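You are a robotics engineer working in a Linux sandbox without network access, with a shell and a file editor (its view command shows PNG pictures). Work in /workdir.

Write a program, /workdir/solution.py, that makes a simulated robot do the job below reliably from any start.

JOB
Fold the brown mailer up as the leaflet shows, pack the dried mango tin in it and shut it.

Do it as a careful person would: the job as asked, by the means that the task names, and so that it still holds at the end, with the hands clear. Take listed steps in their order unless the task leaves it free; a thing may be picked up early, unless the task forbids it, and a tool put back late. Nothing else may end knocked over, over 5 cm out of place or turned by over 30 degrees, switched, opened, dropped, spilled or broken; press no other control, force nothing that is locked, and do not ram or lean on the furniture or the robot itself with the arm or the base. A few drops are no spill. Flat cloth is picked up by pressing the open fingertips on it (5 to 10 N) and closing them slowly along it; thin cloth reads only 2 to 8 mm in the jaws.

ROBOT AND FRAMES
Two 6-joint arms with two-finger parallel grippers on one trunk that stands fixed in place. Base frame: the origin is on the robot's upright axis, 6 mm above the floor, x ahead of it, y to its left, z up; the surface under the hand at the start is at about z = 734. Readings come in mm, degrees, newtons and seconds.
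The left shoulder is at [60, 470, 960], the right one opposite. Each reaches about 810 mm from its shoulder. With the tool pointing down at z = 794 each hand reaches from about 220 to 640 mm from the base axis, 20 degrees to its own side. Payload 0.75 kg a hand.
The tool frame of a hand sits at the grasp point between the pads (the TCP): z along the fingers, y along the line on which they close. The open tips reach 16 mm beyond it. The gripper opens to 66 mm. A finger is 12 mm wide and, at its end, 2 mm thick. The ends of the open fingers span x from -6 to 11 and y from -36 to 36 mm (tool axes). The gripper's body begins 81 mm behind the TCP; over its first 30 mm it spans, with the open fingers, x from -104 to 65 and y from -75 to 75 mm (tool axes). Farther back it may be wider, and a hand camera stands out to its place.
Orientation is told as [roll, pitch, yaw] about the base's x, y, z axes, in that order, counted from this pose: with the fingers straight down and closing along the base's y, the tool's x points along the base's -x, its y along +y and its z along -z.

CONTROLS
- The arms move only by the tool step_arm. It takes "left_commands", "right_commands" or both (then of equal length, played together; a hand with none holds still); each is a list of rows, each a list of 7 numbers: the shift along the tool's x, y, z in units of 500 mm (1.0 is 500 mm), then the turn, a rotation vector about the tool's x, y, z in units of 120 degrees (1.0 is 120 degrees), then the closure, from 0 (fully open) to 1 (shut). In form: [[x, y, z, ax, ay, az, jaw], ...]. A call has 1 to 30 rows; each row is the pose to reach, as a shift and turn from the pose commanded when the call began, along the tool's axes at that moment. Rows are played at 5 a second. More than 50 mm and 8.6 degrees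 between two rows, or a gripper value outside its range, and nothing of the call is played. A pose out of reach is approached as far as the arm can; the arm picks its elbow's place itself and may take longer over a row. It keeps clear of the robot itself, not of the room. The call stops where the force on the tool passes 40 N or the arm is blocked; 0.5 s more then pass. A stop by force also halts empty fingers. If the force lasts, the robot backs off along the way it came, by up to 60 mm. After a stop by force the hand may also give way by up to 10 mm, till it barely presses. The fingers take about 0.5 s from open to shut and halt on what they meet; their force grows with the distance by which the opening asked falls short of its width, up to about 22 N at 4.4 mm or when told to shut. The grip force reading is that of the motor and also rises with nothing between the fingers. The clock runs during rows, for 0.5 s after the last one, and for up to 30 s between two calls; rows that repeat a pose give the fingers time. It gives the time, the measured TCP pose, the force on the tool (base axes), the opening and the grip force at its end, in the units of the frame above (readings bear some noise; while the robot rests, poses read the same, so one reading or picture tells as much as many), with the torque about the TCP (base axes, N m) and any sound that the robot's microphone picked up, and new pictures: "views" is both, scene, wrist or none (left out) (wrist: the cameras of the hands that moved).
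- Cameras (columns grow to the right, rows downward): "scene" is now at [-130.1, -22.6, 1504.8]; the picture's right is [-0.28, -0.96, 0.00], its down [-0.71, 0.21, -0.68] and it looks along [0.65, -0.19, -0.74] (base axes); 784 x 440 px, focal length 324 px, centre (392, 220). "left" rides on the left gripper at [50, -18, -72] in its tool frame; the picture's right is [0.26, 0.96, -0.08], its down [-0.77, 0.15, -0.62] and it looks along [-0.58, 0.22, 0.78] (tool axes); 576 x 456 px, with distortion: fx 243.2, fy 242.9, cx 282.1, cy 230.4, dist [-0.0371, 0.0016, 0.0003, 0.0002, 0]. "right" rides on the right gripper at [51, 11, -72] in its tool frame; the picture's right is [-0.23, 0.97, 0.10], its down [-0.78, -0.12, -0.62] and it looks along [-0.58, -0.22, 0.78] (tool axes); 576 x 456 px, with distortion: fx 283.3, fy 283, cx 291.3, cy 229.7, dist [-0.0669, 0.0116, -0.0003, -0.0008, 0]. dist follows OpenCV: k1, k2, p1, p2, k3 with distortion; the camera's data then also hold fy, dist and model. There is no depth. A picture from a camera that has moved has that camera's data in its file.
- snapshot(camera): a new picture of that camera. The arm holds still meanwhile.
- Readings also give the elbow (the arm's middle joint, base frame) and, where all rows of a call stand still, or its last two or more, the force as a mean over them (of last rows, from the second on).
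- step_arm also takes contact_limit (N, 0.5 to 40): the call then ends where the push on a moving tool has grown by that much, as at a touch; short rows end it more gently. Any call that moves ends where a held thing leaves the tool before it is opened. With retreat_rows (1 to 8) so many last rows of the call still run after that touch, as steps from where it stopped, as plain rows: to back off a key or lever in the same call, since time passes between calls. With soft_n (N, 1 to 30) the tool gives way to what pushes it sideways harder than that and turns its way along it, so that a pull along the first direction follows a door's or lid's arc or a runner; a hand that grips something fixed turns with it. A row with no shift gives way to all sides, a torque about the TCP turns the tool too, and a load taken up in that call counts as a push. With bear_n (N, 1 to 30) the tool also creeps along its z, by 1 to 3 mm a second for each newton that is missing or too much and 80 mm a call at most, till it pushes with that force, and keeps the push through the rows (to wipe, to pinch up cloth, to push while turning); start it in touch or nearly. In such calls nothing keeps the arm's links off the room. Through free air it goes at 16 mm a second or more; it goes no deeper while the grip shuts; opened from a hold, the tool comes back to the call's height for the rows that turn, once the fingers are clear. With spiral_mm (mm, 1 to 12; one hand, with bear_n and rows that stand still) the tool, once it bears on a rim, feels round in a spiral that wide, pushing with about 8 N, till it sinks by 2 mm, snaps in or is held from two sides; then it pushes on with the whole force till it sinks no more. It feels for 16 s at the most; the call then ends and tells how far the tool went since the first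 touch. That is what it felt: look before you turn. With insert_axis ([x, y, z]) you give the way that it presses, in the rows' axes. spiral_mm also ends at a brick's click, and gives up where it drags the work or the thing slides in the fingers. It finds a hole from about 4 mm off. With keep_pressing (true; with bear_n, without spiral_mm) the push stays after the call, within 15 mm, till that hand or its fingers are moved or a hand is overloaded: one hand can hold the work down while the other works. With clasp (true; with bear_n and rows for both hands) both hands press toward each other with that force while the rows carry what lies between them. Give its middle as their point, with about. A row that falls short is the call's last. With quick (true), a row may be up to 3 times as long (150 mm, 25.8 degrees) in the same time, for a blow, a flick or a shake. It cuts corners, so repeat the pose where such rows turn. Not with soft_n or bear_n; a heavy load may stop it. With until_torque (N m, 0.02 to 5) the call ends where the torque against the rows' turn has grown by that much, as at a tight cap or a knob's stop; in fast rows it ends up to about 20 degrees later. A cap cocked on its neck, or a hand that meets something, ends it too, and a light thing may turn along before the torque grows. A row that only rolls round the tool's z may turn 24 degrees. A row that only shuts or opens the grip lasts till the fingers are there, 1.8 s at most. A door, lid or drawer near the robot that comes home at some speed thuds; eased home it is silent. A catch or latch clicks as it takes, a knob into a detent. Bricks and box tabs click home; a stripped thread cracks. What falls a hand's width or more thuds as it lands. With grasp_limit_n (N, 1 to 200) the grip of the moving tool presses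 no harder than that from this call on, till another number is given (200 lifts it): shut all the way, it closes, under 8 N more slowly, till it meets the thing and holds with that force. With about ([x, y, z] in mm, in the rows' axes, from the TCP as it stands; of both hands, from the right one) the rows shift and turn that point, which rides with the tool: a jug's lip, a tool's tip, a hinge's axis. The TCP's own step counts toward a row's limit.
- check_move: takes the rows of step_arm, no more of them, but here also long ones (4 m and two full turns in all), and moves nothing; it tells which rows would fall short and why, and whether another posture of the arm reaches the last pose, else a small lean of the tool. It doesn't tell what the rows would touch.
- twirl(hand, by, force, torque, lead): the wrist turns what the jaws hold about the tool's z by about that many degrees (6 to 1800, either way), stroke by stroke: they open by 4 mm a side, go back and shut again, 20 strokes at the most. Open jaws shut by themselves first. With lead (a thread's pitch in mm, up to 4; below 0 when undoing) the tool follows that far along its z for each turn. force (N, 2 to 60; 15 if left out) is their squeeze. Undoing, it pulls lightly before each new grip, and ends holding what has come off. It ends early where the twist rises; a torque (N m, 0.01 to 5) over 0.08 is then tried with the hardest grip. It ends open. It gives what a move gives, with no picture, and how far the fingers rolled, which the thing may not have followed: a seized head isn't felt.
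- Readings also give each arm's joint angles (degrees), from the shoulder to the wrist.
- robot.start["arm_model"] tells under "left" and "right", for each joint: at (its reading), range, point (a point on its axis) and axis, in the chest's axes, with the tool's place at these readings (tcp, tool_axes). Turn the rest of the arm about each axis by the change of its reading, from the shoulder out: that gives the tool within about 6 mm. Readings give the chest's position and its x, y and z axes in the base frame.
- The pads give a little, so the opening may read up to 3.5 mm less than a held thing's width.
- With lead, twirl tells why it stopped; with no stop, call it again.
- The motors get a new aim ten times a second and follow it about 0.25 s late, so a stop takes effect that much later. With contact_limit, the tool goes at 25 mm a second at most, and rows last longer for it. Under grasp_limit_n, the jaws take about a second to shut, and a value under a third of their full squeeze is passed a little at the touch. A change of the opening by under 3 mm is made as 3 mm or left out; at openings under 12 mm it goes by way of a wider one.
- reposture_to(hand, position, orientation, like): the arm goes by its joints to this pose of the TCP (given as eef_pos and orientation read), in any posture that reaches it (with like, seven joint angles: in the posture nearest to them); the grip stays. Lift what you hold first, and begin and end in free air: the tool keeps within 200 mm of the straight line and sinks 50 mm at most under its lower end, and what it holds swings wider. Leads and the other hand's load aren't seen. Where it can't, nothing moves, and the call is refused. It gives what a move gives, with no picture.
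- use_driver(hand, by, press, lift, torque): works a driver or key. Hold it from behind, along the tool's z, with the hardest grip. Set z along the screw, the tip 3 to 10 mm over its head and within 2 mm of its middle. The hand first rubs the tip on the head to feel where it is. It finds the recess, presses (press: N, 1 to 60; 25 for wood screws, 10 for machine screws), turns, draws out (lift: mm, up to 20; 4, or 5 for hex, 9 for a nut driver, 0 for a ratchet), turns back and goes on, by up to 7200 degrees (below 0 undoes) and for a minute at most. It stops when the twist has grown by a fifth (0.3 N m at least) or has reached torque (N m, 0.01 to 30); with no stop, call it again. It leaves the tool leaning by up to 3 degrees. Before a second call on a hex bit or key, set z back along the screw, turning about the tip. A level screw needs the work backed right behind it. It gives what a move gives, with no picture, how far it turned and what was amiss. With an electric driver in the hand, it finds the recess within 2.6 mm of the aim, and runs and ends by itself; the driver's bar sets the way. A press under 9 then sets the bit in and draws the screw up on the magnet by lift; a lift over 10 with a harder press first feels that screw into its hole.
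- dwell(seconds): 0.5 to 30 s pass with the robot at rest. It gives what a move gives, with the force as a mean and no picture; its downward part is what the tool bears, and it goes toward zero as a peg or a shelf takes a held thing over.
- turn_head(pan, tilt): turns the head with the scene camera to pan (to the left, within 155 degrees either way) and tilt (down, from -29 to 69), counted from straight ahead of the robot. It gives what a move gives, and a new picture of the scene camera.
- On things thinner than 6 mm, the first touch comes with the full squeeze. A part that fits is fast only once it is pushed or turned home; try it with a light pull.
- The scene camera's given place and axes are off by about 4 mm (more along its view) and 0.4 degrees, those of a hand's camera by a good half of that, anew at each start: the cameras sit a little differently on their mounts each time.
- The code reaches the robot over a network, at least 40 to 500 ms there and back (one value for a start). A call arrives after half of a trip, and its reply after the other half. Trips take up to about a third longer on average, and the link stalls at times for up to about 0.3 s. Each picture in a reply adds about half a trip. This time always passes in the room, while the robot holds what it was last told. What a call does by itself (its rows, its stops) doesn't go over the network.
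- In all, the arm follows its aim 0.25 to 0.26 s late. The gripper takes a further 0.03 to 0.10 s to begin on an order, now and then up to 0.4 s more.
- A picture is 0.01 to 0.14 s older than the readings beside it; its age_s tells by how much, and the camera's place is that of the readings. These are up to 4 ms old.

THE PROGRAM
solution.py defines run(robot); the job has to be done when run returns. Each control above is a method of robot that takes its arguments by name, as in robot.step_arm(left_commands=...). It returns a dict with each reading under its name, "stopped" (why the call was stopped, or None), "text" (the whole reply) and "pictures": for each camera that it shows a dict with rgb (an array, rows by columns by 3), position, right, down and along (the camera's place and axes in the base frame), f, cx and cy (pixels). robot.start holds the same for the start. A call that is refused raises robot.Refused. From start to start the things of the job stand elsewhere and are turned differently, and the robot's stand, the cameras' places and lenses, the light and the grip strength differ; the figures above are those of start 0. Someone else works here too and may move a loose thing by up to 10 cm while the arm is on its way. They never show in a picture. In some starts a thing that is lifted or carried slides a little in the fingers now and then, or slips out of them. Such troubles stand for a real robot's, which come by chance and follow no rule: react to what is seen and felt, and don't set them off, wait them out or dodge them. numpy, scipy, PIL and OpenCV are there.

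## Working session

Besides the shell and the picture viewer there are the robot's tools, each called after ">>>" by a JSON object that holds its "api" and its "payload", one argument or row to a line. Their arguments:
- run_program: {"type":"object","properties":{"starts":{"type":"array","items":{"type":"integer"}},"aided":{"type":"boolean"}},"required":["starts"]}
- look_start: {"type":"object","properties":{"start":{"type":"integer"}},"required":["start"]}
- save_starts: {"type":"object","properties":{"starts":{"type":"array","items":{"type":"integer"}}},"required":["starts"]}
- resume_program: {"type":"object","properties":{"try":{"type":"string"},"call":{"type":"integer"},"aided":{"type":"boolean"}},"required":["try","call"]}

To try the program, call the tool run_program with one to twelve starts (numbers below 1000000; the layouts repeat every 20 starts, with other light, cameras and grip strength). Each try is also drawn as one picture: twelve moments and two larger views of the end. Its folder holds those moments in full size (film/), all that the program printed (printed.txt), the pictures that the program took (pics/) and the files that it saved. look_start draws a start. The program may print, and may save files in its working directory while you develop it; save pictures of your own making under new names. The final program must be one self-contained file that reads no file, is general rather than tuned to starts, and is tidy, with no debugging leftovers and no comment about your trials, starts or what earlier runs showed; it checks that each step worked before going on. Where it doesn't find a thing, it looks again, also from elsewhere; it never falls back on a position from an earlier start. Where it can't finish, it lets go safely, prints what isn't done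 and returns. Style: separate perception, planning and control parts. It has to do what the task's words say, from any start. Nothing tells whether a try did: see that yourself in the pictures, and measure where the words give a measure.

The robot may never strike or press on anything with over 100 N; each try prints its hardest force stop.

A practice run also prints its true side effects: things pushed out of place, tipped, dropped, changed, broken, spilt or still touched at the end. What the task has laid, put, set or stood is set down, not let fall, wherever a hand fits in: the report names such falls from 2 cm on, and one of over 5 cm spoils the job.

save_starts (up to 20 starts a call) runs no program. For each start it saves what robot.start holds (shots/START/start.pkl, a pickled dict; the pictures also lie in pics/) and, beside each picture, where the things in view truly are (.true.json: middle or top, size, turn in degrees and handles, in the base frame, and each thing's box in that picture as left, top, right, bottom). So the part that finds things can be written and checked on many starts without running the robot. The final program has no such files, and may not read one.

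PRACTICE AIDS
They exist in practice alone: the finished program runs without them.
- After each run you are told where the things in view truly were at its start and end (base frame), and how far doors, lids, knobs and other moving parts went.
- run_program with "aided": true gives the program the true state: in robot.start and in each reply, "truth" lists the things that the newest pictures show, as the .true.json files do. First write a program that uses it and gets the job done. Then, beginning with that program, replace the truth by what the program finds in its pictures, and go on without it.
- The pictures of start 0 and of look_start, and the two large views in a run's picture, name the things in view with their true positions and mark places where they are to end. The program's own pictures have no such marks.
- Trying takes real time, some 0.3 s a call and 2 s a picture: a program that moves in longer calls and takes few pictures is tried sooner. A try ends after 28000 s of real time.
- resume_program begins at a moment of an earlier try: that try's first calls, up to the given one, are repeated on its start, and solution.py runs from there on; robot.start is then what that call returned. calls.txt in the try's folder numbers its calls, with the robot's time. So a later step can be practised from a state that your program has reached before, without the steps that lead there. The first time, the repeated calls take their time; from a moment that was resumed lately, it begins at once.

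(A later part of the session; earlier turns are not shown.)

```bash
cd /workdir && cat src/55_choose.py
```

```text
# ======================================================================================
# Planning: choosing among poses and places.  A cost of 0 is roomy; one of 100 is tight.
# ======================================================================================
BLANK_MIDDLE, LID_MIDDLE = 55 * Y, 165 * Y
WORK_X, TIN_CLEAR_OF_DECK = 390., DECK_EDGE + 78
NO_POINTS = np.zeros((0, 3))
RAISED_FIRST = MOVED_BY[EDGE_PANEL, PANEL['front']] | MOVED_BY[EDGE_PANEL, PANEL['back']]


def lack(distance, margin):
    return np.maximum(margin - distance, 0) ** 2


def squared(mailer):
    """The mailer midway between the arms, at the nearest quarter turn."""
    yaw = mailer.yaw - wrap(mailer.yaw, 90)
    return mailer.placed(WORK_X, -65 * cos(yaw), yaw)


def remoteness(mailer, goal):
    miss = np.r_[(mailer.world(BLANK_MIDDLE) - goal.world(BLANK_MIDDLE))[:2], wrap(mailer.yaw - goal.yaw)]
    return norm(miss / [25, 15, 4]) ** 2


def thinned(points, spacing=10):
    return points[np.unique(np.round(points / spacing), axis=0, return_index=True)[1]]


def body(hand, pose):
    return hand_points(hand, round(pose.gap)) @ pose.R.T + pose.p


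def strain(hand, p, R):
    """The cost of nearing the joints' limits, a straight wrist or a straight arm."""
    q, spare = solve_joints(hand, p, R)
    room = np.minimum(q - JOINT_LOW, JOINT_HIGH - q)
    return lack(room * [1, 2, 1, .5, 1, 1], 15).sum(-1) + lack(abs(q[..., 4]), 18) + lack(spare, 15)


def crowding(hand, pose, points, margin, fingers=True):
    """The cost of a hand's nearing these points."""
    points = (points - pose.p) @ pose.R
    points = points[(abs(points - [-20, 0, -125]) < np.add([88, 76, 125], margin)).all(1)]
    boxes = hand_boxes(hand, round(pose.gap))[0 if fingers else 8:]
    nearest = box_distance(points, boxes).min(initial=margin)
    return lack(nearest, margin) + 20 * lack(nearest, 6)


def slid(mailer, shift, yaw):
    """The mailer shifted, and turned about the middle of its blank."""
    turned = mailer.placed(0, 0, mailer.yaw + yaw)
    return mailer.placed(*(mailer.world(BLANK_MIDDLE) + shift - turned.world(BLANK_MIDDLE))[:2], turned.yaw)


class Planner:
    def __init__(self, belief):
        self.belief = belief

    def tin_points(self, place=None):
        place = self.belief.tin if place is None else place
        if place is None:
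            return NO_POINTS
        return on_table(place, self.belief.x[2], grid(np.linspace(-.5, .5, 7), [-.5, 0, .5], [0, .5, 1]) * TIN)

    def room(self, hand, pose):
        """The cost of a hand's nearing the table, the robot's deck or the leaflet."""
        points, height, site = body(hand, pose), self.belief.x[2], self.belief.site
        cost = lack(points[32:, 2].min() - height, 12) + lack(box_distance(points, DECK).min(), 20)
        return cost + (lack(site.from_leaflet(points, height).min(), 25) if site else 0)

    def effort(self, hand, poses):
        return max(strain(hand, pose.p, pose.R) + self.room(hand, pose) for pose in poses)

    def footing(self, mailer):
        """The cost of the mailer's nearing the leaflet or the table's edge."""
        site, rim = self.belief.site, mailer.locate(EDGE_PANEL[::4], EDGE_POINT[::4])
        inland = site.inland(rim)
        return (lack(site.from_leaflet(rim, mailer.origin[2]).min(), 20) + lack(inland, 20).mean() / 20
                + lack(inland[EDGE_PANEL[::4] == 0].min(), 20) / 10)

    def route(self, hand, start, goal, obstacles):
        """Poses between which the arm can swing by its joints from start to goal."""
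        lifts = np.multiply([(0, 0, 0), (0, 0, 45), (0, 70, 20), (0, 20, 100), (-45, 0, 85), (0, 100, 160)], [1, SIDE[hand], 1])
        stops = [shifted(pose, lift) for pose in (start, goal) for lift in lifts]

        @lru_cache(maxsize=None)
        def leg(first, second):
            a, b, total = stops[first], stops[second], 0
            (qa, _), (qb, _) = solve_joints(hand, a.p, a.R), solve_joints(hand, b.p, b.R)
            for share in np.linspace(0, 1, int(norm(b.p - a.p) / 15 + norm(qb - qa) / 15) + 2)[1:-1]:
                chain = Chain(hand, qa + (qb - qa) * share)
                pose = Pose(chain.tip, chain.R, a.gap + (b.gap - a.gap) * share)
                total += (self.room(hand, pose) + crowding(hand, pose, obstacles, 20) + 1
                          + lack(body(hand, pose)[:, 2].min() - self.belief.x[2], 12))
            return total + strain(hand, b.p, b.R) / 10 * (first != second)

        last = len(lifts)
        way = min(([0, i, last + k, last] for i, k in product(range(last), repeat=2)),
                  key=lambda way: sum(map(leg, way, way[1:])) + 3 * len(set(way)))
        return [stops[k] for k in dict.fromkeys(way)][1:]

    def detour(self, hand, start, goal):
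        """A low path for the tin, in the mailer's frame, that keeps off the tray, the leaflet and the deck."""
        mailer, middle = self.belief.mailer, blend(start, goal, .5)
        card = thinned(mailer.surface(), 15)
        card = card[card[:, 2] > mailer.origin[2] + 12]

        def cost(way):
            poses = [blend(a, b, share) for a, b in zip(way, way[1:]) for share in (.2, .5, .8)] + way[1:2]
            tips = np.array([pose.p for pose in poses])
            gaps = (self.belief.site.from_leaflet(tips, mailer.origin[2]), tips[:, 0] - DECK_EDGE,
                    norm(tips[:, None, :2] - card[:, :2], axis=-1).min(1, initial=80))
            return sum(self.effort(hand, [pose]) for pose in poses) + lack(np.array(gaps), 80).sum() + norm(way[1].p - middle.p) / 5

        shifts = grid(*[np.arange(-120, 121, 30)] * 2, [0])
        return [in_mailer(pose, mailer) for pose in min(([start, shifted(middle, shift), goal] for shift in shifts), key=cost)]

    def holder(self, hand, spots, states, other_poses):
        """How to press on one of these spots, clear of the other hand and of the card as it moves."""
        mailer = states[0]
        other = thinned(np.vstack([body(OTHER[hand], in_world(pose, mailer)) for pose in other_poses]))
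        card = thinned(np.vstack([state.surface() for state in states] + [self.tin_points()]))
        card = card[card[:, 2] > mailer.origin[2] + 10]

        def cost(pose):
            pose = in_world(pose, mailer)
            return (self.effort(hand, [pose, shifted(pose, HOVER * Z)]) + crowding(hand, pose, other, 30) / 4
                    + crowding(hand, pose, card, 16) / 2)

        options = [Pose(np.r_[spot, CARD + 1], attitude(hand, -mailer.yaw, lean, back), 0, -HOLD * Z)
                   for spot, lean, back in product(spots, (40, 30, 20, 10, 0), (0, 15))]
        return min(options, key=cost)

    def turning_place(self, goal):
        """The blank's state at the place nearest to goal where it has room to turn to the goal's yaw."""
        yaws = wrap(self.belief.mailer.yaw - goal.yaw) * np.linspace(0, 1, 9)

        def cost(shift):
            return norm(shift) / 3 + max(map(self.footing, [goal] + [slid(goal, shift, yaw) for yaw in yaws]))

        return slid(goal, min(grid(np.arange(-75, 151, 25), np.arange(-150, 151, 25), [0]), key=cost), 0)

    def drag(self, goal):
        """The next stroke that slides the flat blank toward goal: a spot for each hand, and the blank's states."""
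        mailer, goal = self.belief.mailer, self.turning_place(goal)
        shift, yaw = goal.world(BLANK_MIDDLE) - mailer.world(BLANK_MIDDLE), wrap(goal.yaw - mailer.yaw)
        spots = np.vstack([grid([-60, 0, 60], [-84, -30, 30, 83, 135, 165, 195], [CARD + 1]),
                           grid([-112, 112], [-81, -30, 30, 81], [CARD + 1])])
        apart, options = norm(spots[:, None] - spots, axis=-1), []
        soles = np.array([norm(PANELS[k].outline - spot[:2], axis=1).mean() for k, spot in zip(panel_at(spots), spots)])
        slip = ((soles[:, None] + soles) / (apart + 1)) ** 2
        for share, angle in product((1, .5, 0), {np.clip(yaw, -most, most) for most in (65, 45, 25, 0)}):
            states = [slid(mailer, shift * share * t, angle * t) for t in np.linspace(0, 1, 13)]
            lagging = [slid(mailer, shift * share * t, angle * t / 2) for t in (.25, .5, .75, 1)]
            cost = max(map(self.footing, states + lagging)) - share * norm(shift) - 2.5 * abs(angle)
            tracks = np.array([state.world(spots) for state in states])
            skids_off = panel_at(spots + .35 * (mailer.local(tracks) - spots)) == NO_PANEL
            risk = 5 * skids_off.sum(0) + lack(self.belief.site.inland(tracks[::4]), 35).sum(0)
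            single = {hand: risk + [self.effort(hand, [drag_pose(hand, state, spot) for state in states[::6]]) for spot in spots]
                      for hand in HANDS}
            y = tracks[..., 1]
            pairs = (single['left'][:, None] + single['right'] + lack((y[:, :, None] - y[:, None]).min(0), 80)
                     + lack(apart, 170) / 50 + slip * (abs(angle) + 10) * 2)
            left, right = np.unravel_index(pairs.argmin(), pairs.shape)
            options.append((cost + pairs.min(), {'left': spots[left], 'right': spots[right]}, states))
            for hand in HANDS if angle == 0 else ():
                alone = single[hand] + norm(spots - BLANK_MIDDLE, axis=1) / 20
                options.append((cost + alone.min() + 30, {hand: spots[alone.argmin()]}, states))
        return min((option for option in options if norm(option[2][-1].state - mailer.state) > 1),
                   key=lambda option: option[0])[1:]

    def cramp(self, mailer, trials, tin, enough=np.inf):
        """The cost of taking the trial poses where the mailer lies, summed till it is enough."""
        rim = mailer.locate(EDGE_PANEL, EDGE_POINT)
        cost = (remoteness(mailer, squared(mailer)) + self.footing(mailer) + lack(rim[RAISED_FIRST, 0].min() - DECK_EDGE, 25)
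                + lack(norm(rim[::4, None] - tin, axis=-1).min(initial=25), 25))
        if mailer['back'] < 40:
            cost += lack(self.belief.site.inland(mailer.world(LID_MIDDLE)), 30) + lack(abs(self.overhang(mailer)), 38)
        for hand, pose in trials:
            if cost < enough:
                pose = in_world(pose, mailer)
                cost += (self.effort(hand, [shifted(pose, dx * X) for dx in (-8, 8)]) + crowding(hand, pose, tin, 25)) / 3
        return cost

    def overhang(self, mailer):
        """How far the end of the flat lid lies beyond the table's edge."""
        return -self.belief.site.inland(mailer.world(272 * Y))

    def station(self, mailer, trials, tin=NO_POINTS, least=np.inf):
        """The cost and the state of the mailer's best place for these trials; no state if none costs under least."""
        home, best = squared(mailer), None
        for yaw in (0, -8, 8, -16, 16, -24, 24):
            poses = trials(slid(home, 0, yaw))
            for shift in sorted(grid(np.arange(-90, 121, 15), np.arange(-120, 121, 20), [0]), key=norm):
                state = slid(home, shift, yaw)
                if remoteness(state, home) < least and (cost := self.cramp(state, poses, tin, least)) < least:
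                    least, best = cost, state
        return least, best

    def crosswise_station(self):
        """Where the flat blank should lie: with its lid toward one arm and its front toward the other."""
        mailer = self.belief.mailer
        options = [self.station(mailer.placed(0, 0, yaw), crosswise_trials) for yaw in (0, 180)]
        return min(options, key=lambda option: option[0] + abs(wrap(option[1].yaw - mailer.yaw)) / 3)[1]

    def lengthwise_stations(self):
        """Where the tray will lie, with its front toward the robot, for each of the later steps; with their trials."""
        tray = self.belief.mailer.bent(WALLS_UP).placed(0, 0, -90)
        steps = [partial(ear_trials, ear) for ear in EARS] + [partial(*pair) for pair in product((side_trials, wing_trials), (-1, 1))]
        return [(self.station(tray, trials)[1], trials) for trials in steps + [lid_trials]]

    def roomier_station(self, trials):
        """A place for the tray that is clearly better for these trials than where it lies, or None."""
        mailer, tin = self.belief.mailer, self.tin_points()
        state = self.station(mailer, trials, tin, self.cramp(mailer, trials(mailer), tin) - 30)[1]
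        return state if state and remoteness(mailer, state) > .5 else None

    def tin_grips(self, places):
        """The ways of holding the tin at each of these places in turn, cheapest first: cost, hand, poses."""
        options = []
        for hand, flip, lean in product(HANDS, (0, 180), (-20, 0, 10, 20, 30)):
            poses = [tin_grip(hand, place + flip * Z, self.belief.x[2], lean) for place in places]
            rolls = [solve_joints(hand, pose.p, pose.R)[0][5] for pose in poses]
            cost = self.effort(hand, poses + [shifted(pose, 70 * Z) for pose in poses])
            options.append((cost + abs(lean) / 5 + np.abs(rolls).max() / 30 + lack(-np.ptp(rolls), -150), hand, flip, lean))
        return min(options)

    def packing_grip(self, pose):
        """The hand and its grip, in the mailer's frame, for a tin that is to go from this pose to the middle of the tray."""
        mailer = self.belief.mailer
        card = thinned(mailer.surface())

        def cost(option):
            hand, grip = option
            poses = [in_world(step, mailer) for step in (grip, stray_grip(grip, pose))]
            return self.effort(hand, poses) + sum(crowding(hand, step, card, 15, False) + 20 * step.R[2, 2] for step in poses)

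        return min(((hand, tray_grip(hand, mailer, flip, lean)) for hand, flip, lean in product(HANDS, (0, 180), range(-30, 31, 10))),
                   key=cost)

    def parking(self, stations):
        """A place for the tin, out of the way of the work at these stations and handy for packing; None if it is there."""
        site, tin, height = self.belief.site, self.belief.tin, self.belief.x[2]
        states = [self.belief.mailer] + [state for state, _ in stations]
        box = states[-1].place
        busy = [slid(a, (b.world(BLANK_MIDDLE) - a.world(BLANK_MIDDLE)) * t, wrap(b.yaw - a.yaw) * r).surface()
                for a, b in zip(states[:2], states[1:]) for t, r in grid(np.linspace(0, 1, 4), np.linspace(0, 1, 7))]
        for state, trials in stations:
            busy += [state.surface()] + [body(hand, in_world(pose, state)) for hand, pose in trials(state)]
        busy = thinned(np.vstack(busy), 25)
        busy = busy[busy[:, 2] < height + 70]

        def hindrance(place):
            near = box_distance((busy - np.r_[place[:2], height]) @ about(Z, place[2]), TIN_BOX).min()
            return lack(near, 40) / 4 + lack(site.from_leaflet(tin_corners(place, height), height).min(), 30)

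        def handling(place):
            return min(self.tin_grips([place, box + flip * Z])[0] for flip in (0, 180))

        least, best = hindrance(tin) + handling(tin) - 50, None
        places = grid(np.arange(TIN_CLEAR_OF_DECK, 620, 25), np.arange(-500, 501, 25), tin[2] + np.arange(-90, 90, 22.5))
        stretch = np.min([np.maximum(norm((places - at)[:, :2], axis=1), norm((tin - at)[:2])) for at in SHOULDER.values()], 0)
        places = places[(site.inland(places) > 40) & (norm((places - box)[:, :2], axis=1) > 220) & (stretch <= max(stretch.min(), 650))]
        costs = np.array([hindrance(place) + lack(site.inland(tin_corners(place, height)).min(), 45) / 4
                          + norm((place - tin) / [25, 25, 15]) for place in places])
        for k in np.argsort(costs)[:150]:
            if costs[k] < least and (cost := costs[k] + handling(places[k]) + self.tin_grips([tin, places[k]])[0]) < least:
                least, best = cost, places[k]
        return best


def drag_pose(hand, mailer, spot):
    return Pose(mailer.world(spot), attitude(hand, lean=35), 0, -12 * Z)


def crosswise_trials(mailer):
    """The farthest poses that creasing the tuck and raising the walls ask for."""
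    front, back = hand_at(mailer, -Y), hand_at(mailer, Y)
    return [(back, spatula(back, Y, 280 * Y)), (back, overfold_path(back, Hinge(FLAT, 'back', 24))[-1]),
            (front, spatula(front, -Y, -125 * Y)), (front, overfold_path(front, Hinge(FLAT, 'front', 24))[-1]),
            (back, spatula(back, Y, 276 * Y, lean=18)), (front, Pose(LID_MIDDLE, attitude(front, -mailer.yaw, 40)))]


def ear_trials(ear, mailer):
    hand = hand_at(mailer, ear[1] * X)
    return [(hand, pose) for pose in ear_path(hand, mailer, ear)[1:-1:4]]


def side_trials(side, mailer):
    hand = hand_at(mailer, side * X)
    return [(hand, loosen_path(hand, side)[0]), (hand, rolling_paths(hand, side)[3][-1]), (hand, seat_path(hand, side)[0]),
            (OTHER[hand], clamp_path(OTHER[hand], mailer, -side)[3]), (OTHER[hand], wall_pinch(OTHER[hand], mailer, 10))]


def wing_trials(side, mailer):
    hand = hand_at(mailer, side * X)
    return [(hand, pose) for pose in wing_path(hand, mailer, side)[0][::13]] + [(OTHER[hand], prop_path(OTHER[hand], -side)[0])]


def lid_trials(mailer):
    hand = 'left' if mailer.origin[1] > 0 else 'right'
    return [(hand, pose) for pose in shutting_path(hand, mailer)[::3] + pressing_path(hand)[-1:]]


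def drag_paths(spots, states):
    """Each hand presses on its spot, pulls along against the table's friction and keeps the blank taut."""
    paths, middle = {}, np.mean(list(spots.values()), 0)
    for hand, spot in spots.items():
        paths[hand] = [drag_pose(hand, b, spot)._replace(
            push=4 * unit(b.world(spot) - a.world(spot)) + b.axes @ unit(spot - middle) * 1.5 - 12 * Z)
            for a, b in zip(states, states[1:])]
    return paths
```

```bash
cd /workdir && cat src/60_control.py src/80_run.py; cat dev/mk.sh dev/full.py dev/sub.py
```

```text
# ======================================================================================
# Control
# ======================================================================================
JOINT_STIFFNESS = np.array([60, 275, 275, 78, 110, 10.4]) * 1000 * RAD
JOINT_SAG = np.array([0, -1.18, -.12, 0, 0, 0])
JOINT_FRICTION = np.array([.08, .85, .33, .2, .2, .2])
FIRM_PUSH = 17.5
ROWS_PER_CALL, ROW_TURN = 30, 5.6


def tool_axes(orientation):
    return Rotation.from_euler('xyz', orientation, degrees=True).as_matrix() * [-1, 1, -1]


def read_joints(reply, hand):
    return np.delete(np.array(reply[hand + '_joint angles'], float), 2)


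def blend(a, b, share):
    return Pose(a.p + (b.p - a.p) * share, turn(turn_between(a.R, b.R) * share) @ a.R,
                a.gap + (b.gap - a.gap) * share, a.push + (b.push - a.push) * share)


class Drive:
    """Turns the wanted joint angles of one soft arm into the rows that bring it there."""

    def __init__(self, hand, reply):
        self.hand, self.gap = hand, float(reply[hand + '_width'])
        self.anchor(reply)
        self.assume(self.q + .8 * JOINT_SAG)

    def assume(self, q):
        """Note that the robot's own aim is the pose of these joint angles."""
        chain = Chain(self.hand, q)
        self.sent = chain.tcp, chain.R

    def anchor(self, reply):
        self.q, self.push = read_joints(reply, self.hand), np.zeros(3)
        self.sense = self.load = np.zeros(6)
        self.sent = np.array(reply[self.hand + '_eef_pos'], float), tool_axes(reply[self.hand + '_orientation'])

    def realign(self, reply):
        """In free air the arm rests where it is wanted; if not, the robot holds another aim than the one sent."""
        q = read_joints(reply, self.hand)
        wanted, found = Chain(self.hand, self.q), Chain(self.hand, q)
        astray = norm(found.tip - wanted.tip) > 9 or norm(turn_between(wanted.R, found.R)) > 2.5
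        if astray:
            self.q = q
            self.assume(q + JOINT_SAG + JOINT_FRICTION * self.sense)
        return astray

    def rows(self, steps):
        """Each joint is told to go farther by its sag, its share of the push and, unless it bears firmly, its friction."""
        (p, R), rows = self.sent, []
        for q, self.gap, self.push in steps:
            load = Chain(self.hand, q).levers @ self.push / JOINT_STIFFNESS
            self.sense = np.clip(self.sense + (q + load - self.q - self.load) / .06, -1, 1)
            self.sense *= norm(self.push) < FIRM_PUSH
            self.q, self.load = q, load
            self.assume(q + JOINT_SAG + JOINT_FRICTION * self.sense + load)
            rows.append(np.r_[(self.sent[0] - p) @ R / 500, turn_between(R, self.sent[1]) @ R / 120,
                              np.clip(1 - self.gap / OPEN, 0, 1)].tolist())
        return rows


class Arms:
    """Moves the true fingertips, as the belief places them."""

    def __init__(self, robot, belief):
        self.robot, self.belief, self.reply = robot, belief, robot.start
        self.drives = {hand: Drive(hand, robot.start) for hand in HANDS}
        self.clicks = 0

    def aim(self, hand):
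        drive = self.drives[hand]
        return Pose(*self.belief.true_pose(hand, drive.q), drive.gap, drive.push)

    def actual(self, hand):
        return Pose(*self.belief.true_pose(hand, read_joints(self.reply, hand)), self.reply[hand + '_width'])

    def joints(self, hand, pose, near=None):
        """The joint readings at which the hand truly has this pose."""
        p, R = pose.p, pose.R
        for _ in range(3):
            q, spare = solve_joints(hand, p, R)
            if near is not None:
                q = min(q, flipped_wrist(q), key=lambda option: abs(option - near).sum())
            error = self.belief.arm_error(hand, q)
            p, R = pose.p - error[:3], turn(-error[3:]) @ pose.R
        if spare < 0:
            raise Setback(f'out of reach of the {hand} arm')
        return q

    def move(self, paths, stride=30, twist=ROW_TURN, **options):
        """Go through poses on straight lines, the hands in step; stride and twist are per row."""
        poses = {hand: self.aim(hand) for hand in paths}
        joints = {hand: self.drives[hand].q for hand in paths}
        steps = {hand: [] for hand in paths}
        for k in range(max(map(len, paths.values()))):
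            legs = {hand: (poses[hand], path[min(k, len(path) - 1)]) for hand, path in paths.items()}
            count = 1 + int(max(max(norm(b.p - a.p) / stride, norm(turn_between(a.R, b.R)) / twist,
                                    norm(b.push - a.push) / 4, abs(b.gap - a.gap) / 20)
                                for a, b in legs.values()))
            for (hand, (a, b)), i in product(legs.items(), range(count)):
                poses[hand] = pose = blend(a, b, (i + 1) / count)
                joints[hand] = self.joints(hand, pose, joints[hand])
                steps[hand].append((joints[hand], pose.gap, pose.push))
        self.play(steps, **options)

    def swing(self, routes, retries=2):
        """Go through free air by the joints; a route lists joint angles with openings."""
        steps = {hand: [] for hand in routes}
        for hand, route in routes.items():
            q, gap = self.drives[hand].q, self.drives[hand].gap
            for goal, goal_gap in route:
                links = [Chain(hand, q + (goal - q) * share) for share in np.linspace(0, 1, 9)]
                count = 1 + int(8 * max(max(norm(b.tcp - a.tcp) / 32, norm(turn_between(a.R, b.R)) / ROW_TURN,
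                                            abs(goal - q).max() / 120) for a, b in zip(links, links[1:])))
                steps[hand] += [(q + (goal - q) * share, gap + (goal_gap - gap) * share, np.zeros(3))
                                for share in np.arange(1, count + 1) / count]
                q, gap = goal, goal_gap
        self.play(steps)
        astray = {hand: route[-1:] for hand, route in routes.items() if self.drives[hand].realign(self.reply)}
        if astray and not retries:
            raise Setback('an arm does not arrive')
        if astray:
            self.swing(astray, retries - 1)

    def bears(self, hand):
        """Whether something holds the fingertips up from where the motors would take them."""
        drive = self.drives[hand]
        return Chain(hand, read_joints(self.reply, hand)).tip[2] - Chain(hand, drive.q + drive.load).tip[2] > 2.5

    def land(self, poses):
        """Lower the fingertips till they bear on what lies at these poses, and learn their height from it."""
        depths = dict.fromkeys(poses, 4)
        while max(depths.values()) < 20:
            self.move({hand: [shifted(pose, -depths[hand] * Z)] for hand, pose in poses.items()}, stride=9)
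            floating = [hand for hand in poses if not self.bears(hand)]
            if not floating:
                for hand, pose in poses.items():
                    if self.actual(hand).p[2] > pose.p[2] + 10:
                        raise Setback(f'the {hand} hand came down on something')
                for hand, height in [(hand, pose.p[2] - self.belief.x[2]) for hand, pose in poses.items()]:
                    self.belief.touch(hand, read_joints(self.reply, hand), height)
                return
            depths.update({hand: depths[hand] + 3 for hand in floating})
        raise Setback('the fingers found nothing to bear on')

    def pictures(self):
        self.play({hand: [(drive.q, drive.gap, drive.push)] for hand, drive in self.drives.items()}, views='both')
        return self.reply

    def play(self, steps, pause=0, laden=False, **options):
        """Send the steps in as few calls as may be, and carry on where a call ends early for a harmless reason."""
        length = max(map(len, steps.values())) + pause
        steps = {hand: rows + rows[-1:] * (length - len(rows)) for hand, rows in steps.items()}
        first = 0
        while first < length:
            for hand, rows in steps.items():
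                options[hand + '_commands'] = copy(self.drives[hand]).rows(rows[first:first + ROWS_PER_CALL])
            try:
                self.reply = self.robot.step_arm(**options)
            except self.robot.Refused as refusal:
                raise Setback(f'a move was refused ({refusal})') from refusal
            self.clicks += str(self.reply.get('heard')).count('click')
            reason = self.reply['stopped']
            short = re.search(r'out of reach.*?row (\d+).*?(?:short by ([\d.]+) mm|$)', self.reply['text'], re.M)
            last = re.search(r'row (\d+)', reason) if reason else short
            played = int(last.group(1)) if last else ROWS_PER_CALL
            for hand, rows in steps.items():
                self.drives[hand].rows(rows[first:first + played])
            wanted = {hand: (drive.q, drive.gap, drive.push) for hand, drive in self.drives.items()}
            for hand in HANDS if reason else ():
                self.drives[hand].anchor(self.reply)
            first += played
            if reason and 'left the tool' in reason and not laden:
                self.play({hand: [(self.drives[hand].q * (1 - share) + q * share, gap, push * share) for share in (.25, .5, .75, 1)]
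                           for hand, (q, gap, push) in wanted.items()})
            elif reason or short and float(short.group(2) or 99) > 9:
                raise Setback(f'the move was {reason or "out of reach"}')


def run(robot):
    job = Job(robot)
    try:
        job.survey()
        job.complete()
    except Setback as setback:
        print(f'Giving up: {setback}.')
        job.back_off()
    with suppress(Setback):
        job.travel({hand: rest_pose(hand) for hand in HANDS})
    undone = [step.name for step in job.undone()] if job.belief.site else ['find the mailer, and all that follows']
    print('Not done: ' + '; '.join(undone) + '.' if undone else 'The mailer is folded, packed and shut.')
#!/bin/bash
# usage: mk.sh [run call] < experiment
cd /workdir/dev; (cat ../src/*.py truth.py harness.py; if [ -n "$1" ]; then echo "RESUME=('$1',$2)"; else echo RESUME=None; fi; cat -) > ../solution.py; python3 -c "exec(open('../solution.py').read())"
ATTEMPTS=8
def main(j):
    try:
        if not RESUME: j.survey()
        j.complete()
        print('\nSTEP END',[s.name for s in j.undone()])
    except Setback as e:
        print('\nSTEP END GIVING UP',e); traceback.print_exc(file=sys.stdout); j.back_off()
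    j.travel({hand: rest_pose(hand) for hand in HANDS})
    j.robot.turn_head(pan=150,tilt=-25)
def sub(f,a,b):
    f='/workdir/src/'+[x for x in __import__('os').listdir('/workdir/src') if x.startswith(str(f))][0]
    s=open(f).read(); assert s.count(a)==1,(f,a,s.count(a)); open(f,'w').write(s.replace(a,b,1))
def redef(f,head,new):
    """replace the def/class that starts with head (incl. its indentation)"""
    import re
    f='/workdir/src/'+[x for x in __import__('os').listdir('/workdir/src') if x.startswith(str(f))][0]
    L=open(f).read().split('\n'); I=[i for i,l in enumerate(L) if l.startswith(head)]; assert len(I)==1,(head,I); i=I[0]
    ind=len(head)-len(head.lstrip()); j=i+1
    while j<len(L) and (not L[j].strip() or len(L[j])-len(L[j].lstrip())>ind): j+=1
    while not L[j-1].strip(): j-=1
    if not new:
        while j<len(L) and not L[j].strip(): j+=1
    open(f,'w').write('\n'.join(L[:i]+(new.strip('\n').split('\n') if new else [])+L[j:]))
```

```bash
cd /workdir && sed -n 1,260p src/70_job.py
```

```text
# ======================================================================================
# The job
# ======================================================================================
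class Job:
    def __init__(self, robot):
        self.robot, self.belief = robot, Belief()
        self.arms, self.eyes, self.plan = Arms(robot, self.belief), Eyes(self.belief), Planner(self.belief)
        self.locked, self.parked, self.crosswise = set(), False, None

    @property
    def mailer(self):
        return self.belief.mailer

    def look(self, outcome=None):
        return self.eyes.track(self.arms.pictures(), outcome or {})

    def travel(self, goals, mailer=None):
        routes = {}
        for hand, goal in goals.items():
            other = OTHER[hand]
            obstacles = [body(other, goals.get(other, self.arms.aim(other))), self.plan.tin_points(), (mailer or self.mailer).surface()]
            poses = self.plan.route(hand, self.arms.aim(hand), goal, np.vstack(obstacles))
            routes[hand] = [(self.arms.joints(hand, pose), pose.gap) for pose in poses]
        self.arms.swing(routes)

    def make_way(self, hand, poses):
        """Send the other hand to rest if this one would come near it in these poses."""
        other = OTHER[hand]
        if min(SIDE[hand] * (pose.p - self.arms.aim(other).p)[1] for pose in poses) < 165:
            self.travel({other: rest_pose(other)})

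    def follow(self, paths, **options):
        """Move along paths that are given in the mailer's frame."""
        mailer = self.mailer
        self.arms.move({hand: [in_world(pose, mailer) for pose in path] for hand, path in paths.items()}, **options)

    def approach(self, poses):
        before = self.mailer
        self.travel({hand: in_world(pose, before) for hand, pose in poses.items()})
        self.look()
        if norm((self.mailer.state - before.state)[:4] * [1, 1, 0, 3]) > 20:
            raise Setback('the mailer has been moved')

    def touch_down(self, poses):
        self.approach({hand: shifted(pose, HOVER * Z) for hand, pose in poses.items()})
        self.arms.land({hand: in_world(pose, self.mailer) for hand, pose in poses.items()})
        self.follow({hand: [pose._replace(push=pose.push / 2), pose] for hand, pose in poses.items()})

    def lift_off(self, hands, height=HOVER):
        self.arms.move({hand: [shifted(self.arms.aim(hand), rise * Z) for rise in (2, height)] for hand in hands})

    def search(self, find):
        """With the hands drawn back, look from one viewpoint after another till find succeeds on the pictures."""
        for k, (pan, tilt, ahead) in enumerate(VIEWPOINTS, 1):
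            self.travel({hand: shifted(rest_pose(hand), ahead * X) for hand in HANDS})
            self.robot.turn_head(pan=pan, tilt=tilt)
            try:
                return find(self.arms.pictures())
            except Setback:
                if k == len(VIEWPOINTS):
                    raise
            finally:
                if pan:
                    self.robot.turn_head(pan=0, tilt=VIEWPOINTS[0][1])

    def survey(self):
        self.travel({hand: rest_pose(hand) for hand in HANDS})
        replies = [self.robot.start, self.arms.pictures()]
        for hand in HANDS:
            find_fingers(hand, self.belief, replies)
        self.search(self.eyes.survey)
        self.crosswise = self.plan.crosswise_station()

    def find_tin(self):
        if not self.eyes.finds_tin_at_tray(self.eyes.views(self.arms.pictures())):
            self.search(self.eyes.locate_tin)

    def pick_tin(self, hand, flip, lean, goal):
        place = self.belief.tin
        self.make_way(hand, [tin_grip(hand, spot, self.belief.x[2], lean) for spot in (place, goal)])
        self.travel({hand: shifted(tin_grip(hand, place + flip * Z, self.belief.x[2], lean), 60 * Z)})
        for height in (54, 49, 44):
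            self.eyes.locate_tin(self.arms.pictures())
            if self.belief.tin is None or norm(miss := wrap(self.belief.tin - place, np.array([1e4, 1e4, 180]))) > 30:
                raise Setback('the tin has been moved')
            self.belief.tin = place = place + miss
            grip = tin_grip(hand, place + flip * Z, self.belief.x[2], lean)
            self.arms.move({hand: [shifted(grip, height * Z)]})
            if norm(miss) < 4:
                break
        self.grasp_tin(hand, grip)
        if place[0] < TIN_CLEAR_OF_DECK - 8:
            self.draw_tin_out(hand, shifted(self.arms.aim(hand), (TIN_CLEAR_OF_DECK - place[0]) * X))

    def grasp_tin(self, hand, grip):
        """Centre the open jaws just over the tin, which they clear by little; come down and shut them."""
        self.belief.tin, aim, across = None, grip, grip.R[:, 1]
        for height in (38, 36, 34, 32):
            self.arms.move({hand: [shifted(aim, -height * grip.R[:, 2])]}, stride=6)
            lag = (self.arms.actual(hand).p - grip.p) @ across
            aim = shifted(aim, -.8 * lag * across)
            if abs(lag) < 1.2:
                break
        self.arms.move({hand: [aim]}, stride=6)
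        if self.arms.actual(hand).p[2] > grip.p[2] + 8:
            raise Setback('a finger came down on the tin')
        self.arms.move({hand: [aim._replace(gap=0)]}, pause=2)
        if not self.holds_tin(hand):
            raise Setback('the tin is not in the fingers')

    def draw_tin_out(self, hand, pose):
        """Slide the tin from under the robot's deck before it is lifted; wag it if it sticks."""
        for force, wag in [(3, 0), (7, 8)] + [(9, -12), (9, 16)] * 5:
            self.arms.move({hand: [Pose(pose.p + wag * Y, about(Z, wag) @ pose.R, 0, force * (X - Z / 2))]}, stride=6)
            if self.arms.actual(hand).p[0] > pose.p[0] - 8:
                return
        raise Setback('the tin is stuck under the deck')

    def holds_tin(self, hand):
        return self.arms.aim(hand).gap < 50 < self.arms.actual(hand).gap < 60

    def park_tin(self):
        place = self.plan.parking([(self.crosswise, crosswise_trials)] + self.plan.lengthwise_stations())
        self.parked = place is None
        if self.parked:
            return
        _, hand, flip, lean = self.plan.tin_grips([self.belief.tin, place])
        self.pick_tin(hand, flip, lean, place)
        down = tin_grip(hand, place + flip * Z, self.belief.x[2], lean)._replace(gap=0)
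        self.carry(hand, self.plan.detour(hand, shifted(self.arms.aim(hand), 16 * Z), shifted(down, 16 * Z)), stride=20)
        self.set_tin_down(hand, down)
        self.belief.tin, self.parked = place, True

    def set_tin_down(self, hand, pose):
        self.arms.move({hand: [pose._replace(push=-6 * Z)]}, stride=6)
        self.arms.move({hand: [pose._replace(gap=OPEN)]}, pause=2)
        self.arms.move({hand: [shifted(self.arms.aim(hand), 50 * Z)]}, stride=12)

    def drag_blank(self):
        spots, states = self.plan.drag(self.crosswise)
        own = self.mailer.unplaced()
        self.touch_down({hand: Pose(spot, self.mailer.axes.T @ drag_pose(hand, own, spot).R, 0, -12 * Z)
                         for hand, spot in spots.items()})
        self.arms.move(drag_paths(spots, [self.mailer.placed(*state.origin[:2], state.yaw) for state in states]), stride=15)
        self.belief.reset([0, 1, 3], states[-1].place, [8, 8, 4])
        self.lift_off(spots)

    def work(self, hand, path, holder, **options):
        self.follow({hand: path, OTHER[hand]: braced(holder, path)}, **options)

    def prise_lid(self):
        """With the other hand holding the blank down, prise the flat lid up so that it stays off the table."""
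        hand = hand_at(self.mailer, Y)
        for attempt, (lean, force) in enumerate(((18, 8), (22, 8), (14, 9), (20, 10))):
            slide, lift, leave = prise_paths(hand, lean, force)
            if attempt:
                self.touch_down({hand: slide[0]})
                holder = in_mailer(self.arms.aim(OTHER[hand]), self.mailer)
            else:
                holder = self.plan.holder(OTHER[hand], [(0, 10)], [self.mailer], slide + lift[-1:])
                self.touch_down({hand: slide[0], OTHER[hand]: holder})
            for path, stride in ((slide[1:], 3), (lift, 10), (leave, 25)):
                self.work(hand, path, holder, stride=stride)
            self.belief.loosen(5, 2)
            self.look(LID_UP)
            if lid_height(self.mailer) > LID_CLEAR:
                break
        self.lift_off(HANDS)

    def bend_lid(self):
        """Bend the lid up by its tuck, which is creased or juts out beyond the table."""
        hand = hand_at(self.mailer, Y)
        path = bending_path(hand, self.mailer, *((186, -9) if self.mailer['tuck'] < 30 else (148, 3)))
        holder = self.plan.holder(OTHER[hand], [(0, 10)], [self.mailer], path)
        self.travel({hand: in_world(shifted(path[0], 25 * Z), self.mailer)})
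        self.touch_down({OTHER[hand]: holder})
        self.work(hand, path, holder, stride=6)
        self.lift_off([OTHER[hand]])

    def crease_tuck(self):
        flat = self.mailer.bent({'back': 0, 'lid': 0})
        hinge = Hinge(flat, 'tuck', 0)
        hand = hand_at(self.mailer, Y)
        fold = fold_path(hand, hinge, 33, 25, 125, gap=40)
        holder = self.plan.holder(OTHER[hand], [LID_MIDDLE[:2]], [flat.bent({'tuck': 125})], fold[::2])
        self.approach({hand: spatula(hand, Y, hinge.at(65, 15)), OTHER[hand]: shifted(holder, 50 * Z)})
        self.follow({hand: [spatula(hand, Y, hinge.at(radius, 0) + 7 * Z) for radius in (60, 32)]}, stride=12)
        self.follow({OTHER[hand]: [shifted(holder, 0), holder]}, stride=10)
        self.work(hand, fold, holder, stride=4)
        self.work(hand, [spatula(hand, Y, hinge.at(33, 80, 2)), spatula(hand, Y, hinge.at(70, 25))], holder)
        self.lift_off([OTHER[hand]], 50)

    def raise_walls(self):
        hinges = [Hinge(FLAT, name, 24) for name in ('front', 'back')]
        (front, back), (a, b) = hinges, [hand_at(self.mailer, hinge.out) for hinge in hinges]
        if self.mailer['back'] < 40:
            path = [spatula(a, -Y, front.at(radius, 0) + 3 * Z) for radius in (70, 38)] + fold_path(a, front, 38, 12, 26, gap=OPEN)
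            path += fold_path(a, front, 41, 45, 130, gap=40) + overfold_path(a, front)[:1]
            holder = self.plan.holder(b, [(24, 18)], [self.mailer.bent({'front': angle}) for angle in (90, 140)], path[::2])
            self.travel({a: in_world(shifted(path[0], 12 * Z), self.mailer)})
            seesaw = self.plan.holder(b, [(24, 128)], [self.mailer], path[:1])
            self.touch_down({b: seesaw})
            self.follow({a: path[:2]}, stride=6)
            self.follow({b: [shifted(seesaw, 30 * Z), shifted(holder, HOVER * Z), shifted(holder, 0), holder]}, stride=12)
            self.work(a, path[2:], holder, stride=3.5)
            self.look({'front': EARS_TOUCH})
            if self.mailer['front'] < 60:
                raise Setback('the front wall does not follow the finger')
            self.belief.expect({'front': EARS_TOUCH}, 3)
            self.lift_off([b])
            path = chain_path(b, self.mailer)
            self.travel({b: in_world(shifted(path[0], HOVER * Z), self.mailer)})
            self.follow({b: path}, stride=10)
            self.belief.expect({'front': 141, 'back': 98, 'lid': 10}, 4.5)
            self.belief.expect({('front ear', side): -12 for side in (-1, 1)}, 4.5)
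            self.belief.loosen(8, 3)
            self.look()
            self.follow({b: fold_path(b, back, WALL_RADIUS, 100, EARS_TOUCH)}, stride=3.5)
        else:
            self.approach({hand: spatula(hand, hinge.out, hinge.at(110, 15), AJAR) for hand, hinge in zip((a, b), hinges)})
            self.follow({hand: fold_path(hand, hinge, WALL_RADIUS, 60, EARS_TOUCH) for hand, hinge in zip((a, b), hinges)}, stride=3.5)
        for _ in range(3):
            with suppress(Setback):
                self.follow({hand: overfold_path(hand, hinge) for hand, hinge in zip((a, b), hinges)}, stride=2, pause=8)
                break
        self.follow({hand: [spatula(hand, hinge.out, hinge.at(radius, angle, 3), AJAR) for radius, angle in ((37, 125), (37, 90), (60, 35), (110, 20))]
                     for hand, hinge in zip((a, b), hinges)})

    def pinch_front(self, hand, lean):
        self.approach({hand: shifted(wall_pinch(hand, self.mailer, lean), 45 * Z)._replace(gap=40)})
        pinch = wall_pinch(hand, self.mailer, lean)
        self.follow({hand: [pinch._replace(gap=40), pinch]}, stride=10, pause=2)
        if not .5 < self.arms.actual(hand).gap < 6:
            raise Setback('the front wall is not in the fingers')
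        return pinch

    def place_tray(self, goal):
        """Slide and turn the mailer by its front wall."""
        def grips(hand, lean):
            pinch, start = wall_pinch(hand, self.mailer, lean), self.mailer
            return [in_world(pinch, start.placed(*(start.origin + (goal.origin - start.origin) * share)[:2],
                                                 start.yaw + wrap(goal.yaw - start.yaw) * share))
                    for share in np.linspace(0, 1, 7)]

        hand, lean = min(product(HANDS, (10, 0, 20, -10)), key=lambda way: self.plan.effort(way[0], grips(*way)))
        self.make_way(hand, grips(hand, lean))
        self.pinch_front(hand, lean)
        path = grips(hand, lean)
        self.arms.move({hand: path + [path[-1]._replace(gap=40)]}, stride=10, twist=4)
        self.lift_off([hand], 45)
        self.belief.reset([0, 1, 3], goal.place, [8, 8, 4])

    def turn_tray(self):
        self.place_tray(self.plan.station(self.mailer.placed(0, 0, -90), partial(ear_trials, EARS[0]), self.plan.tin_points())[1])

    def fold_ear(self, ear):
        hand = hand_at(self.mailer, ear[1] * X)
        path = ear_path(hand, self.mailer, ear)
        holder = self.plan.holder(OTHER[hand], [(-25 * ear[1], -10)], [self.mailer], path[-3:])
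        self.travel({hand: in_world(path[0], self.mailer)})
```

```bash
cd /workdir && sed -n 261,520p src/70_job.py
```

```text
        self.touch_down({OTHER[hand]: holder})
        self.work(hand, ear_path(hand, self.mailer, ear)[:-1], holder, stride=5)
        self.work(hand, ear_path(hand, self.mailer, ear)[-1:], holder, stride=10)
        self.lift_off([OTHER[hand]], 60)

    def loosen_side(self, side):
        hand = hand_at(self.mailer, side * X)
        path = loosen_path(hand, side)
        self.travel({hand: in_world(shifted(path[0], 10 * Z), self.mailer)})
        pinch = self.pinch_front(OTHER[hand], 10)
        self.follow({OTHER[hand]: [tilted(pinch, side)], hand: path[:1]}, stride=8)
        self.follow({hand: path[1:2]}, stride=10)
        self.follow({OTHER[hand]: [pinch, pinch._replace(push=-HOLD * Z)], hand: path[1:3]}, stride=8)
        self.work(hand, path[3:], pinch._replace(push=-HOLD * Z), stride=6)
        self.follow({OTHER[hand]: [pinch, pinch._replace(gap=40)]})
        self.lift_off([OTHER[hand]], 45)

    def roll_side(self, side):
        hand = hand_at(self.mailer, side * X)
        other = OTHER[hand]
        self.approach({hand: shifted(standing_path(hand, self.mailer, side)[0], 10 * Z),
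                       other: clamp_path(other, self.mailer, -side)[0]})
        *clamp, firm, easy, free, away = [in_world(pose, self.mailer) for pose in clamp_path(other, self.mailer, -side)]
        self.arms.move({other: clamp[:3]}, stride=8, pause=2)
        self.arms.move({other: clamp[3:] + [firm]}, stride=5)
        self.belief.loosen(5, 4)
        self.look({'back': 91})
        tip, roll, rock, stroke, leave = rolling_paths(hand, side)
        self.arms.clicks = 0
        self.work(hand, standing_path(hand, self.mailer, side), in_mailer(firm, self.mailer), stride=7)
        self.work(hand, tip, in_mailer(firm, self.mailer), stride=4, twist=3)
        self.arms.move({other: [easy]})
        self.belief.expect({('front ear', side): 89, ('back ear', side): 89}, 1.5)
        self.belief.expect({('outer', side): 87, ('top', side): 76, ('inner', side): self.mailer['inner', side] + 8}, 4.5)
        self.belief.loosen(10, 7)
        self.look()
        for path in (roll, rock, rock):
            self.work(hand, path, in_mailer(easy, self.mailer), stride=4, twist=3, pause=2)
            if closed := 7 < self.arms.actual(hand).gap < 11:
                break
        if closed:
            self.follow({hand: stroke}, stride=1.5, grasp_limit_n=10)
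            self.follow({hand: stroke[-1:]}, pause=3, grasp_limit_n=6)
        self.arms.move({other: [free, away, shifted(away, 40 * SIDE[other] * Y)]}, stride=12)
        if not closed:
            raise Setback('the side wall does not close round its ears')
        self.follow({hand: leave}, stride=10, grasp_limit_n=200)

    def seat_side(self, side):
        hand = hand_at(self.mailer, side * X)
        path = seat_path(hand, side)
        self.approach({hand: path[0]})
        self.follow({hand: path}, stride=6, pause=6)
        self.lift_off([hand])
        if not self.arms.clicks:
            raise Setback('the tabs do not click into their slots')
        self.locked.add(side)

    def fold_wing(self, side):
        hand = hand_at(self.mailer, side * X)
        landing, holder = prop_path(OTHER[hand], -side)
        self.travel({hand: in_world(shifted(wing_path(hand, self.mailer, side)[0][0], 15 * side * X), self.mailer)})
        self.touch_down({OTHER[hand]: landing})
        self.follow({OTHER[hand]: [holder]}, twist=3)
        self.belief.expect({'lid': min(self.mailer['lid'], -20)}, 4.5)
        self.look()
        sweep, leave = wing_path(hand, self.mailer, side)
        self.work(hand, sweep, holder, stride=5)
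        self.work(hand, leave, holder, stride=12)
        self.follow({OTHER[hand]: [landing]}, twist=4)
        self.lift_off([OTHER[hand]], 65)

    def carry(self, hand, path, **options):
        self.follow({hand: path}, laden=True, **options)
        if not self.holds_tin(hand):
            raise Setback('the tin has slipped from the fingers')

    def pack_tin(self):
        box = self.mailer.place
        (_, hand, flip, lean), way = min((self.plan.tin_grips([self.belief.tin, box + way * Z]), way) for way in (0, 180))
        self.pick_tin(hand, flip, lean, box)
        held = shifted(self.arms.aim(hand), 16 * Z)
        path = packing_path(tray_grip(hand, self.mailer, way + flip, lean), np.sign(self.mailer.local(held.p)[0]))
        self.put_tin_in(hand, self.plan.detour(hand, held, in_world(path[0], self.mailer)) + path[1:2], path)

    def straighten_tin(self):
        """Take the tin from where it has come to lie in or on the tray, and put it in properly."""
        pose, self.belief.tin_at_tray = self.belief.tin_at_tray, None
        hand, grip = self.plan.packing_grip(pose)
        take = stray_grip(grip, pose)
        above = Pose(take.p - 50 * take.R[:, 2], about(X, 9) @ take.R, OPEN)
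        self.make_way(hand, [in_world(take, self.mailer)])
        self.approach({hand: above})
        self.grasp_tin(hand, in_world(take, self.mailer))
        self.put_tin_in(hand, [Pose(take.p + 60 * Z, above.R, 0)], packing_path(grip, -SIDE[hand]))

    def nudge_tin(self):
        """Slide the tin off the wall while the other hand holds the tray."""
        pose, self.belief.tin_at_tray = self.belief.tin_at_tray, None
        side = 1 if pose[0] > 0 else -1
        hand = hand_at(self.mailer, side * X)
        clamp, path = clamp_path(OTHER[hand], self.mailer, -side)[:3], nudging_path(hand, pose)
        self.approach({hand: shifted(path[0], 45 * Z), OTHER[hand]: clamp[0]})
        self.follow({OTHER[hand]: clamp}, stride=8)
        self.follow({hand: [shifted(path[0], 0)] + path}, stride=5, pause=3)
        self.follow({hand: [shifted(path[1], 45 * Z)], OTHER[hand]: clamp[::-1]}, stride=10)

    def put_tin_in(self, hand, way, path):
        """Carry the tin this way to above the tray and down the path; if that fails, set it down beside the tray."""
        try:
            self.carry(hand, way + path[2:3], stride=20)
            self.belief.tin_aloft = in_world(carried(path[2], path[-1]), self.mailer)
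            self.look()
            self.carry(hand, path[2:], stride=8)
            if self.arms.actual(hand).p[2] > self.mailer.world(path[-1].p)[2] + 15:
                raise Setback('the tin does not go down into the tray')
        except Setback:
            if 50 < self.arms.actual(hand).gap < 60:
                inside = abs(self.mailer.local(self.arms.actual(hand).p)[0]) < 30
                self.carry(hand, path[2 * inside:0:-1] + path[1::-1], stride=12)
                self.set_tin_down(hand, shifted(self.arms.aim(hand), -16 * Z))
            raise
        finally:
            self.belief.tin_aloft = None
        self.follow({hand: [path[-1]._replace(gap=63, push=0 * Z)]}, pause=2)
        self.follow({hand: [pose._replace(gap=63) for pose in path[-2:0:-1]]}, stride=12)

    def shut_lid(self):
        hand = min(HANDS, key=lambda hand: self.plan.effort(hand, [in_world(pose, self.mailer) for pose in shutting_path(hand, self.mailer)]))
        self.approach({hand: shutting_path(hand, self.mailer)[0]})
        path = shutting_path(hand, self.mailer)
        self.follow({hand: path[:-2]}, stride=4, twist=3)
        self.belief.loosen(4, 2)
        self.look({'lid': max(self.mailer['lid'], 45), 'tuck': 122})
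        if self.mailer['lid'] < 30 or self.mailer['tuck'] < 100:
            raise Setback('the lid does not follow the fingers')
        self.follow({hand: path[-3:] + pressing_path(hand)}, stride=4, twist=3, pause=8)
        self.lift_off([hand], 40)

    def blank_lies_straight(self):
        present, best = (self.plan.cramp(state, crosswise_trials(state), NO_POINTS) for state in (self.mailer, self.crosswise))
        miss = remoteness(self.mailer, self.crosswise)
        return miss < 1 or miss < 25 and present < best + (120 if lid_height(self.mailer) > 10 else 15)

    def undone(self):
        """The steps that are still to do, in their order."""
        mailer = self.mailer
        faces_robot = abs(wrap(mailer.yaw + 90)) < 45
        if self.belief.tin is None and self.belief.tin_at_tray is None:
            yield Step('find the tin', self.find_tin)
        if not self.parked:
            yield Step('put the tin aside', self.park_tin)
        if min(mailer['front'], mailer['back']) < (40 if faces_robot else 62):
            if mailer['front'] < 40 and not self.blank_lies_straight():
                yield Step('lay the blank straight', self.drag_blank)
            if mailer['tuck'] < 30 and mailer['back'] < 30:
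                if lid_height(mailer) < LID_CLEAR:
                    yield Step('get the lid off the table', self.bend_lid if self.plan.overhang(mailer) > 0 else self.prise_lid, LID_UP)
                yield Step('crease the tuck', self.crease_tuck, {'tuck': 65})
            elif lid_height(mailer) < 11:
                yield Step('bend the lid up', self.bend_lid, LID_UP)
            yield Step('raise the front and back walls', self.raise_walls, WALLS_UP)
        if not faces_robot:
            yield Step('turn the tray to face the robot', self.turn_tray)
        for ear in EARS:
            if mailer[ear] < 68:
                yield Step(f'fold {called(*ear)} in', partial(self.fold_ear, ear), {ear: 88}, partial(ear_trials, ear))
        for side in sorted({-1, 1} - self.locked):
            name, panels = called('side', side), [('outer', side), ('top', side), ('inner', side)]
            if mailer['outer', side] < 5:
                yield Step(f'get {name} off the table', partial(self.loosen_side, side), dict(zip(panels, (12, 6, 6))),
                           partial(side_trials, side))
            if mailer['outer', side] < 80:
                yield Step(f'roll {name} over', partial(self.roll_side, side), dict.fromkeys(['back'] + panels, 90),
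                           partial(side_trials, side))
            yield Step(f'press {name} home', partial(self.seat_side, side))
        for side in (-1, 1):
            if mailer['wing', side] < 76:
                yield Step(f'fold {called("wing", side)}', partial(self.fold_wing, side), {('wing', side): 88},
                           partial(wing_trials, side))
        if self.belief.tin_at_tray is None:
            yield Step('pack the tin', self.pack_tin, trials=lid_trials)
        elif not lies_packed(self.belief.tin_at_tray):
            yield Step('lay the tin straight in the tray', self.nudge_tin if lies_against_wall(self.belief.tin_at_tray) else self.straighten_tin)
        if mailer['lid'] < 85:
            yield Step('shut the lid', self.shut_lid, {'lid': 91, 'tuck': 89})

    def back_off(self):
        """Let go, and draw the fingers out the way they point."""
        for hand in HANDS:
            pose = self.arms.actual(hand)
            if pose.p[2] < self.belief.x[2] + 135:
                free = pose._replace(gap=OPEN if pose.gap > 1 else 0)
                with suppress(Setback):
                    self.arms.move({hand: [free, shifted(free, 15 * Z - 50 * pose.R[:, 2])]}, stride=12, grasp_limit_n=200)

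    def inspect(self, before, outcome):
        hoped = self.mailer.bent(outcome)
        focus = hoped.world(BLANK_MIDDLE * (hoped['back'] < 40)) * [1, .7, 1]
        for _ in range(3):
            try:
                self.travel({hand: watch_pose(hand, focus) for hand in HANDS}, hoped)
                break
            except Setback:
                self.back_off()
        self.belief.loosen(4, 2, 3)
        for side in self.locked:
            self.belief.expect(locked_side(side), .3)
        try:
            self.look(outcome)
        except Setback:
            self.belief.expect({name: before[name] for name in outcome}, 6)
            self.belief.loosen(10, 5, 8)
            self.search(partial(self.eyes.track, outcome=outcome, reaches=(30, 120, 270)))

    def complete(self):
        tries = Counter()
        while step := next(self.undone(), None):
            tries[step.name] += 1
            if tries[step.name] > ATTEMPTS:
                return
            self.attempt(step)

    def attempt(self, step):
        if step.trials and (goal := self.plan.roomier_station(step.trials)):
            self.attempt(Step(f'make room to {step.name}', partial(self.place_tray, goal)))
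        before = self.mailer
        try:
            step.action()
        except Setback as setback:
            print(f'Trying to {step.name}: {setback}.')
            self.back_off()
        self.inspect(before, step.outcome)


ATTEMPTS = 12
VIEWPOINTS = [(0, 52, 0), (-25, 48, 90), (25, 48, -30), (0, 60, 160)]
LID_CLEAR = 17.
Step = namedtuple('Step', 'name action outcome trials', defaults=({}, None))


def lid_height(mailer):
    return Hinge(mailer, 'tuck', 0).centre[2]


def locked_side(side):
    return dict.fromkeys(['front', 'back'] + [(name, side) for name in ('front ear', 'back ear', 'outer', 'top', 'inner')], 90)


def called(part, side):
    return f'the {"left" if side < 0 else "right"} {part}'
```

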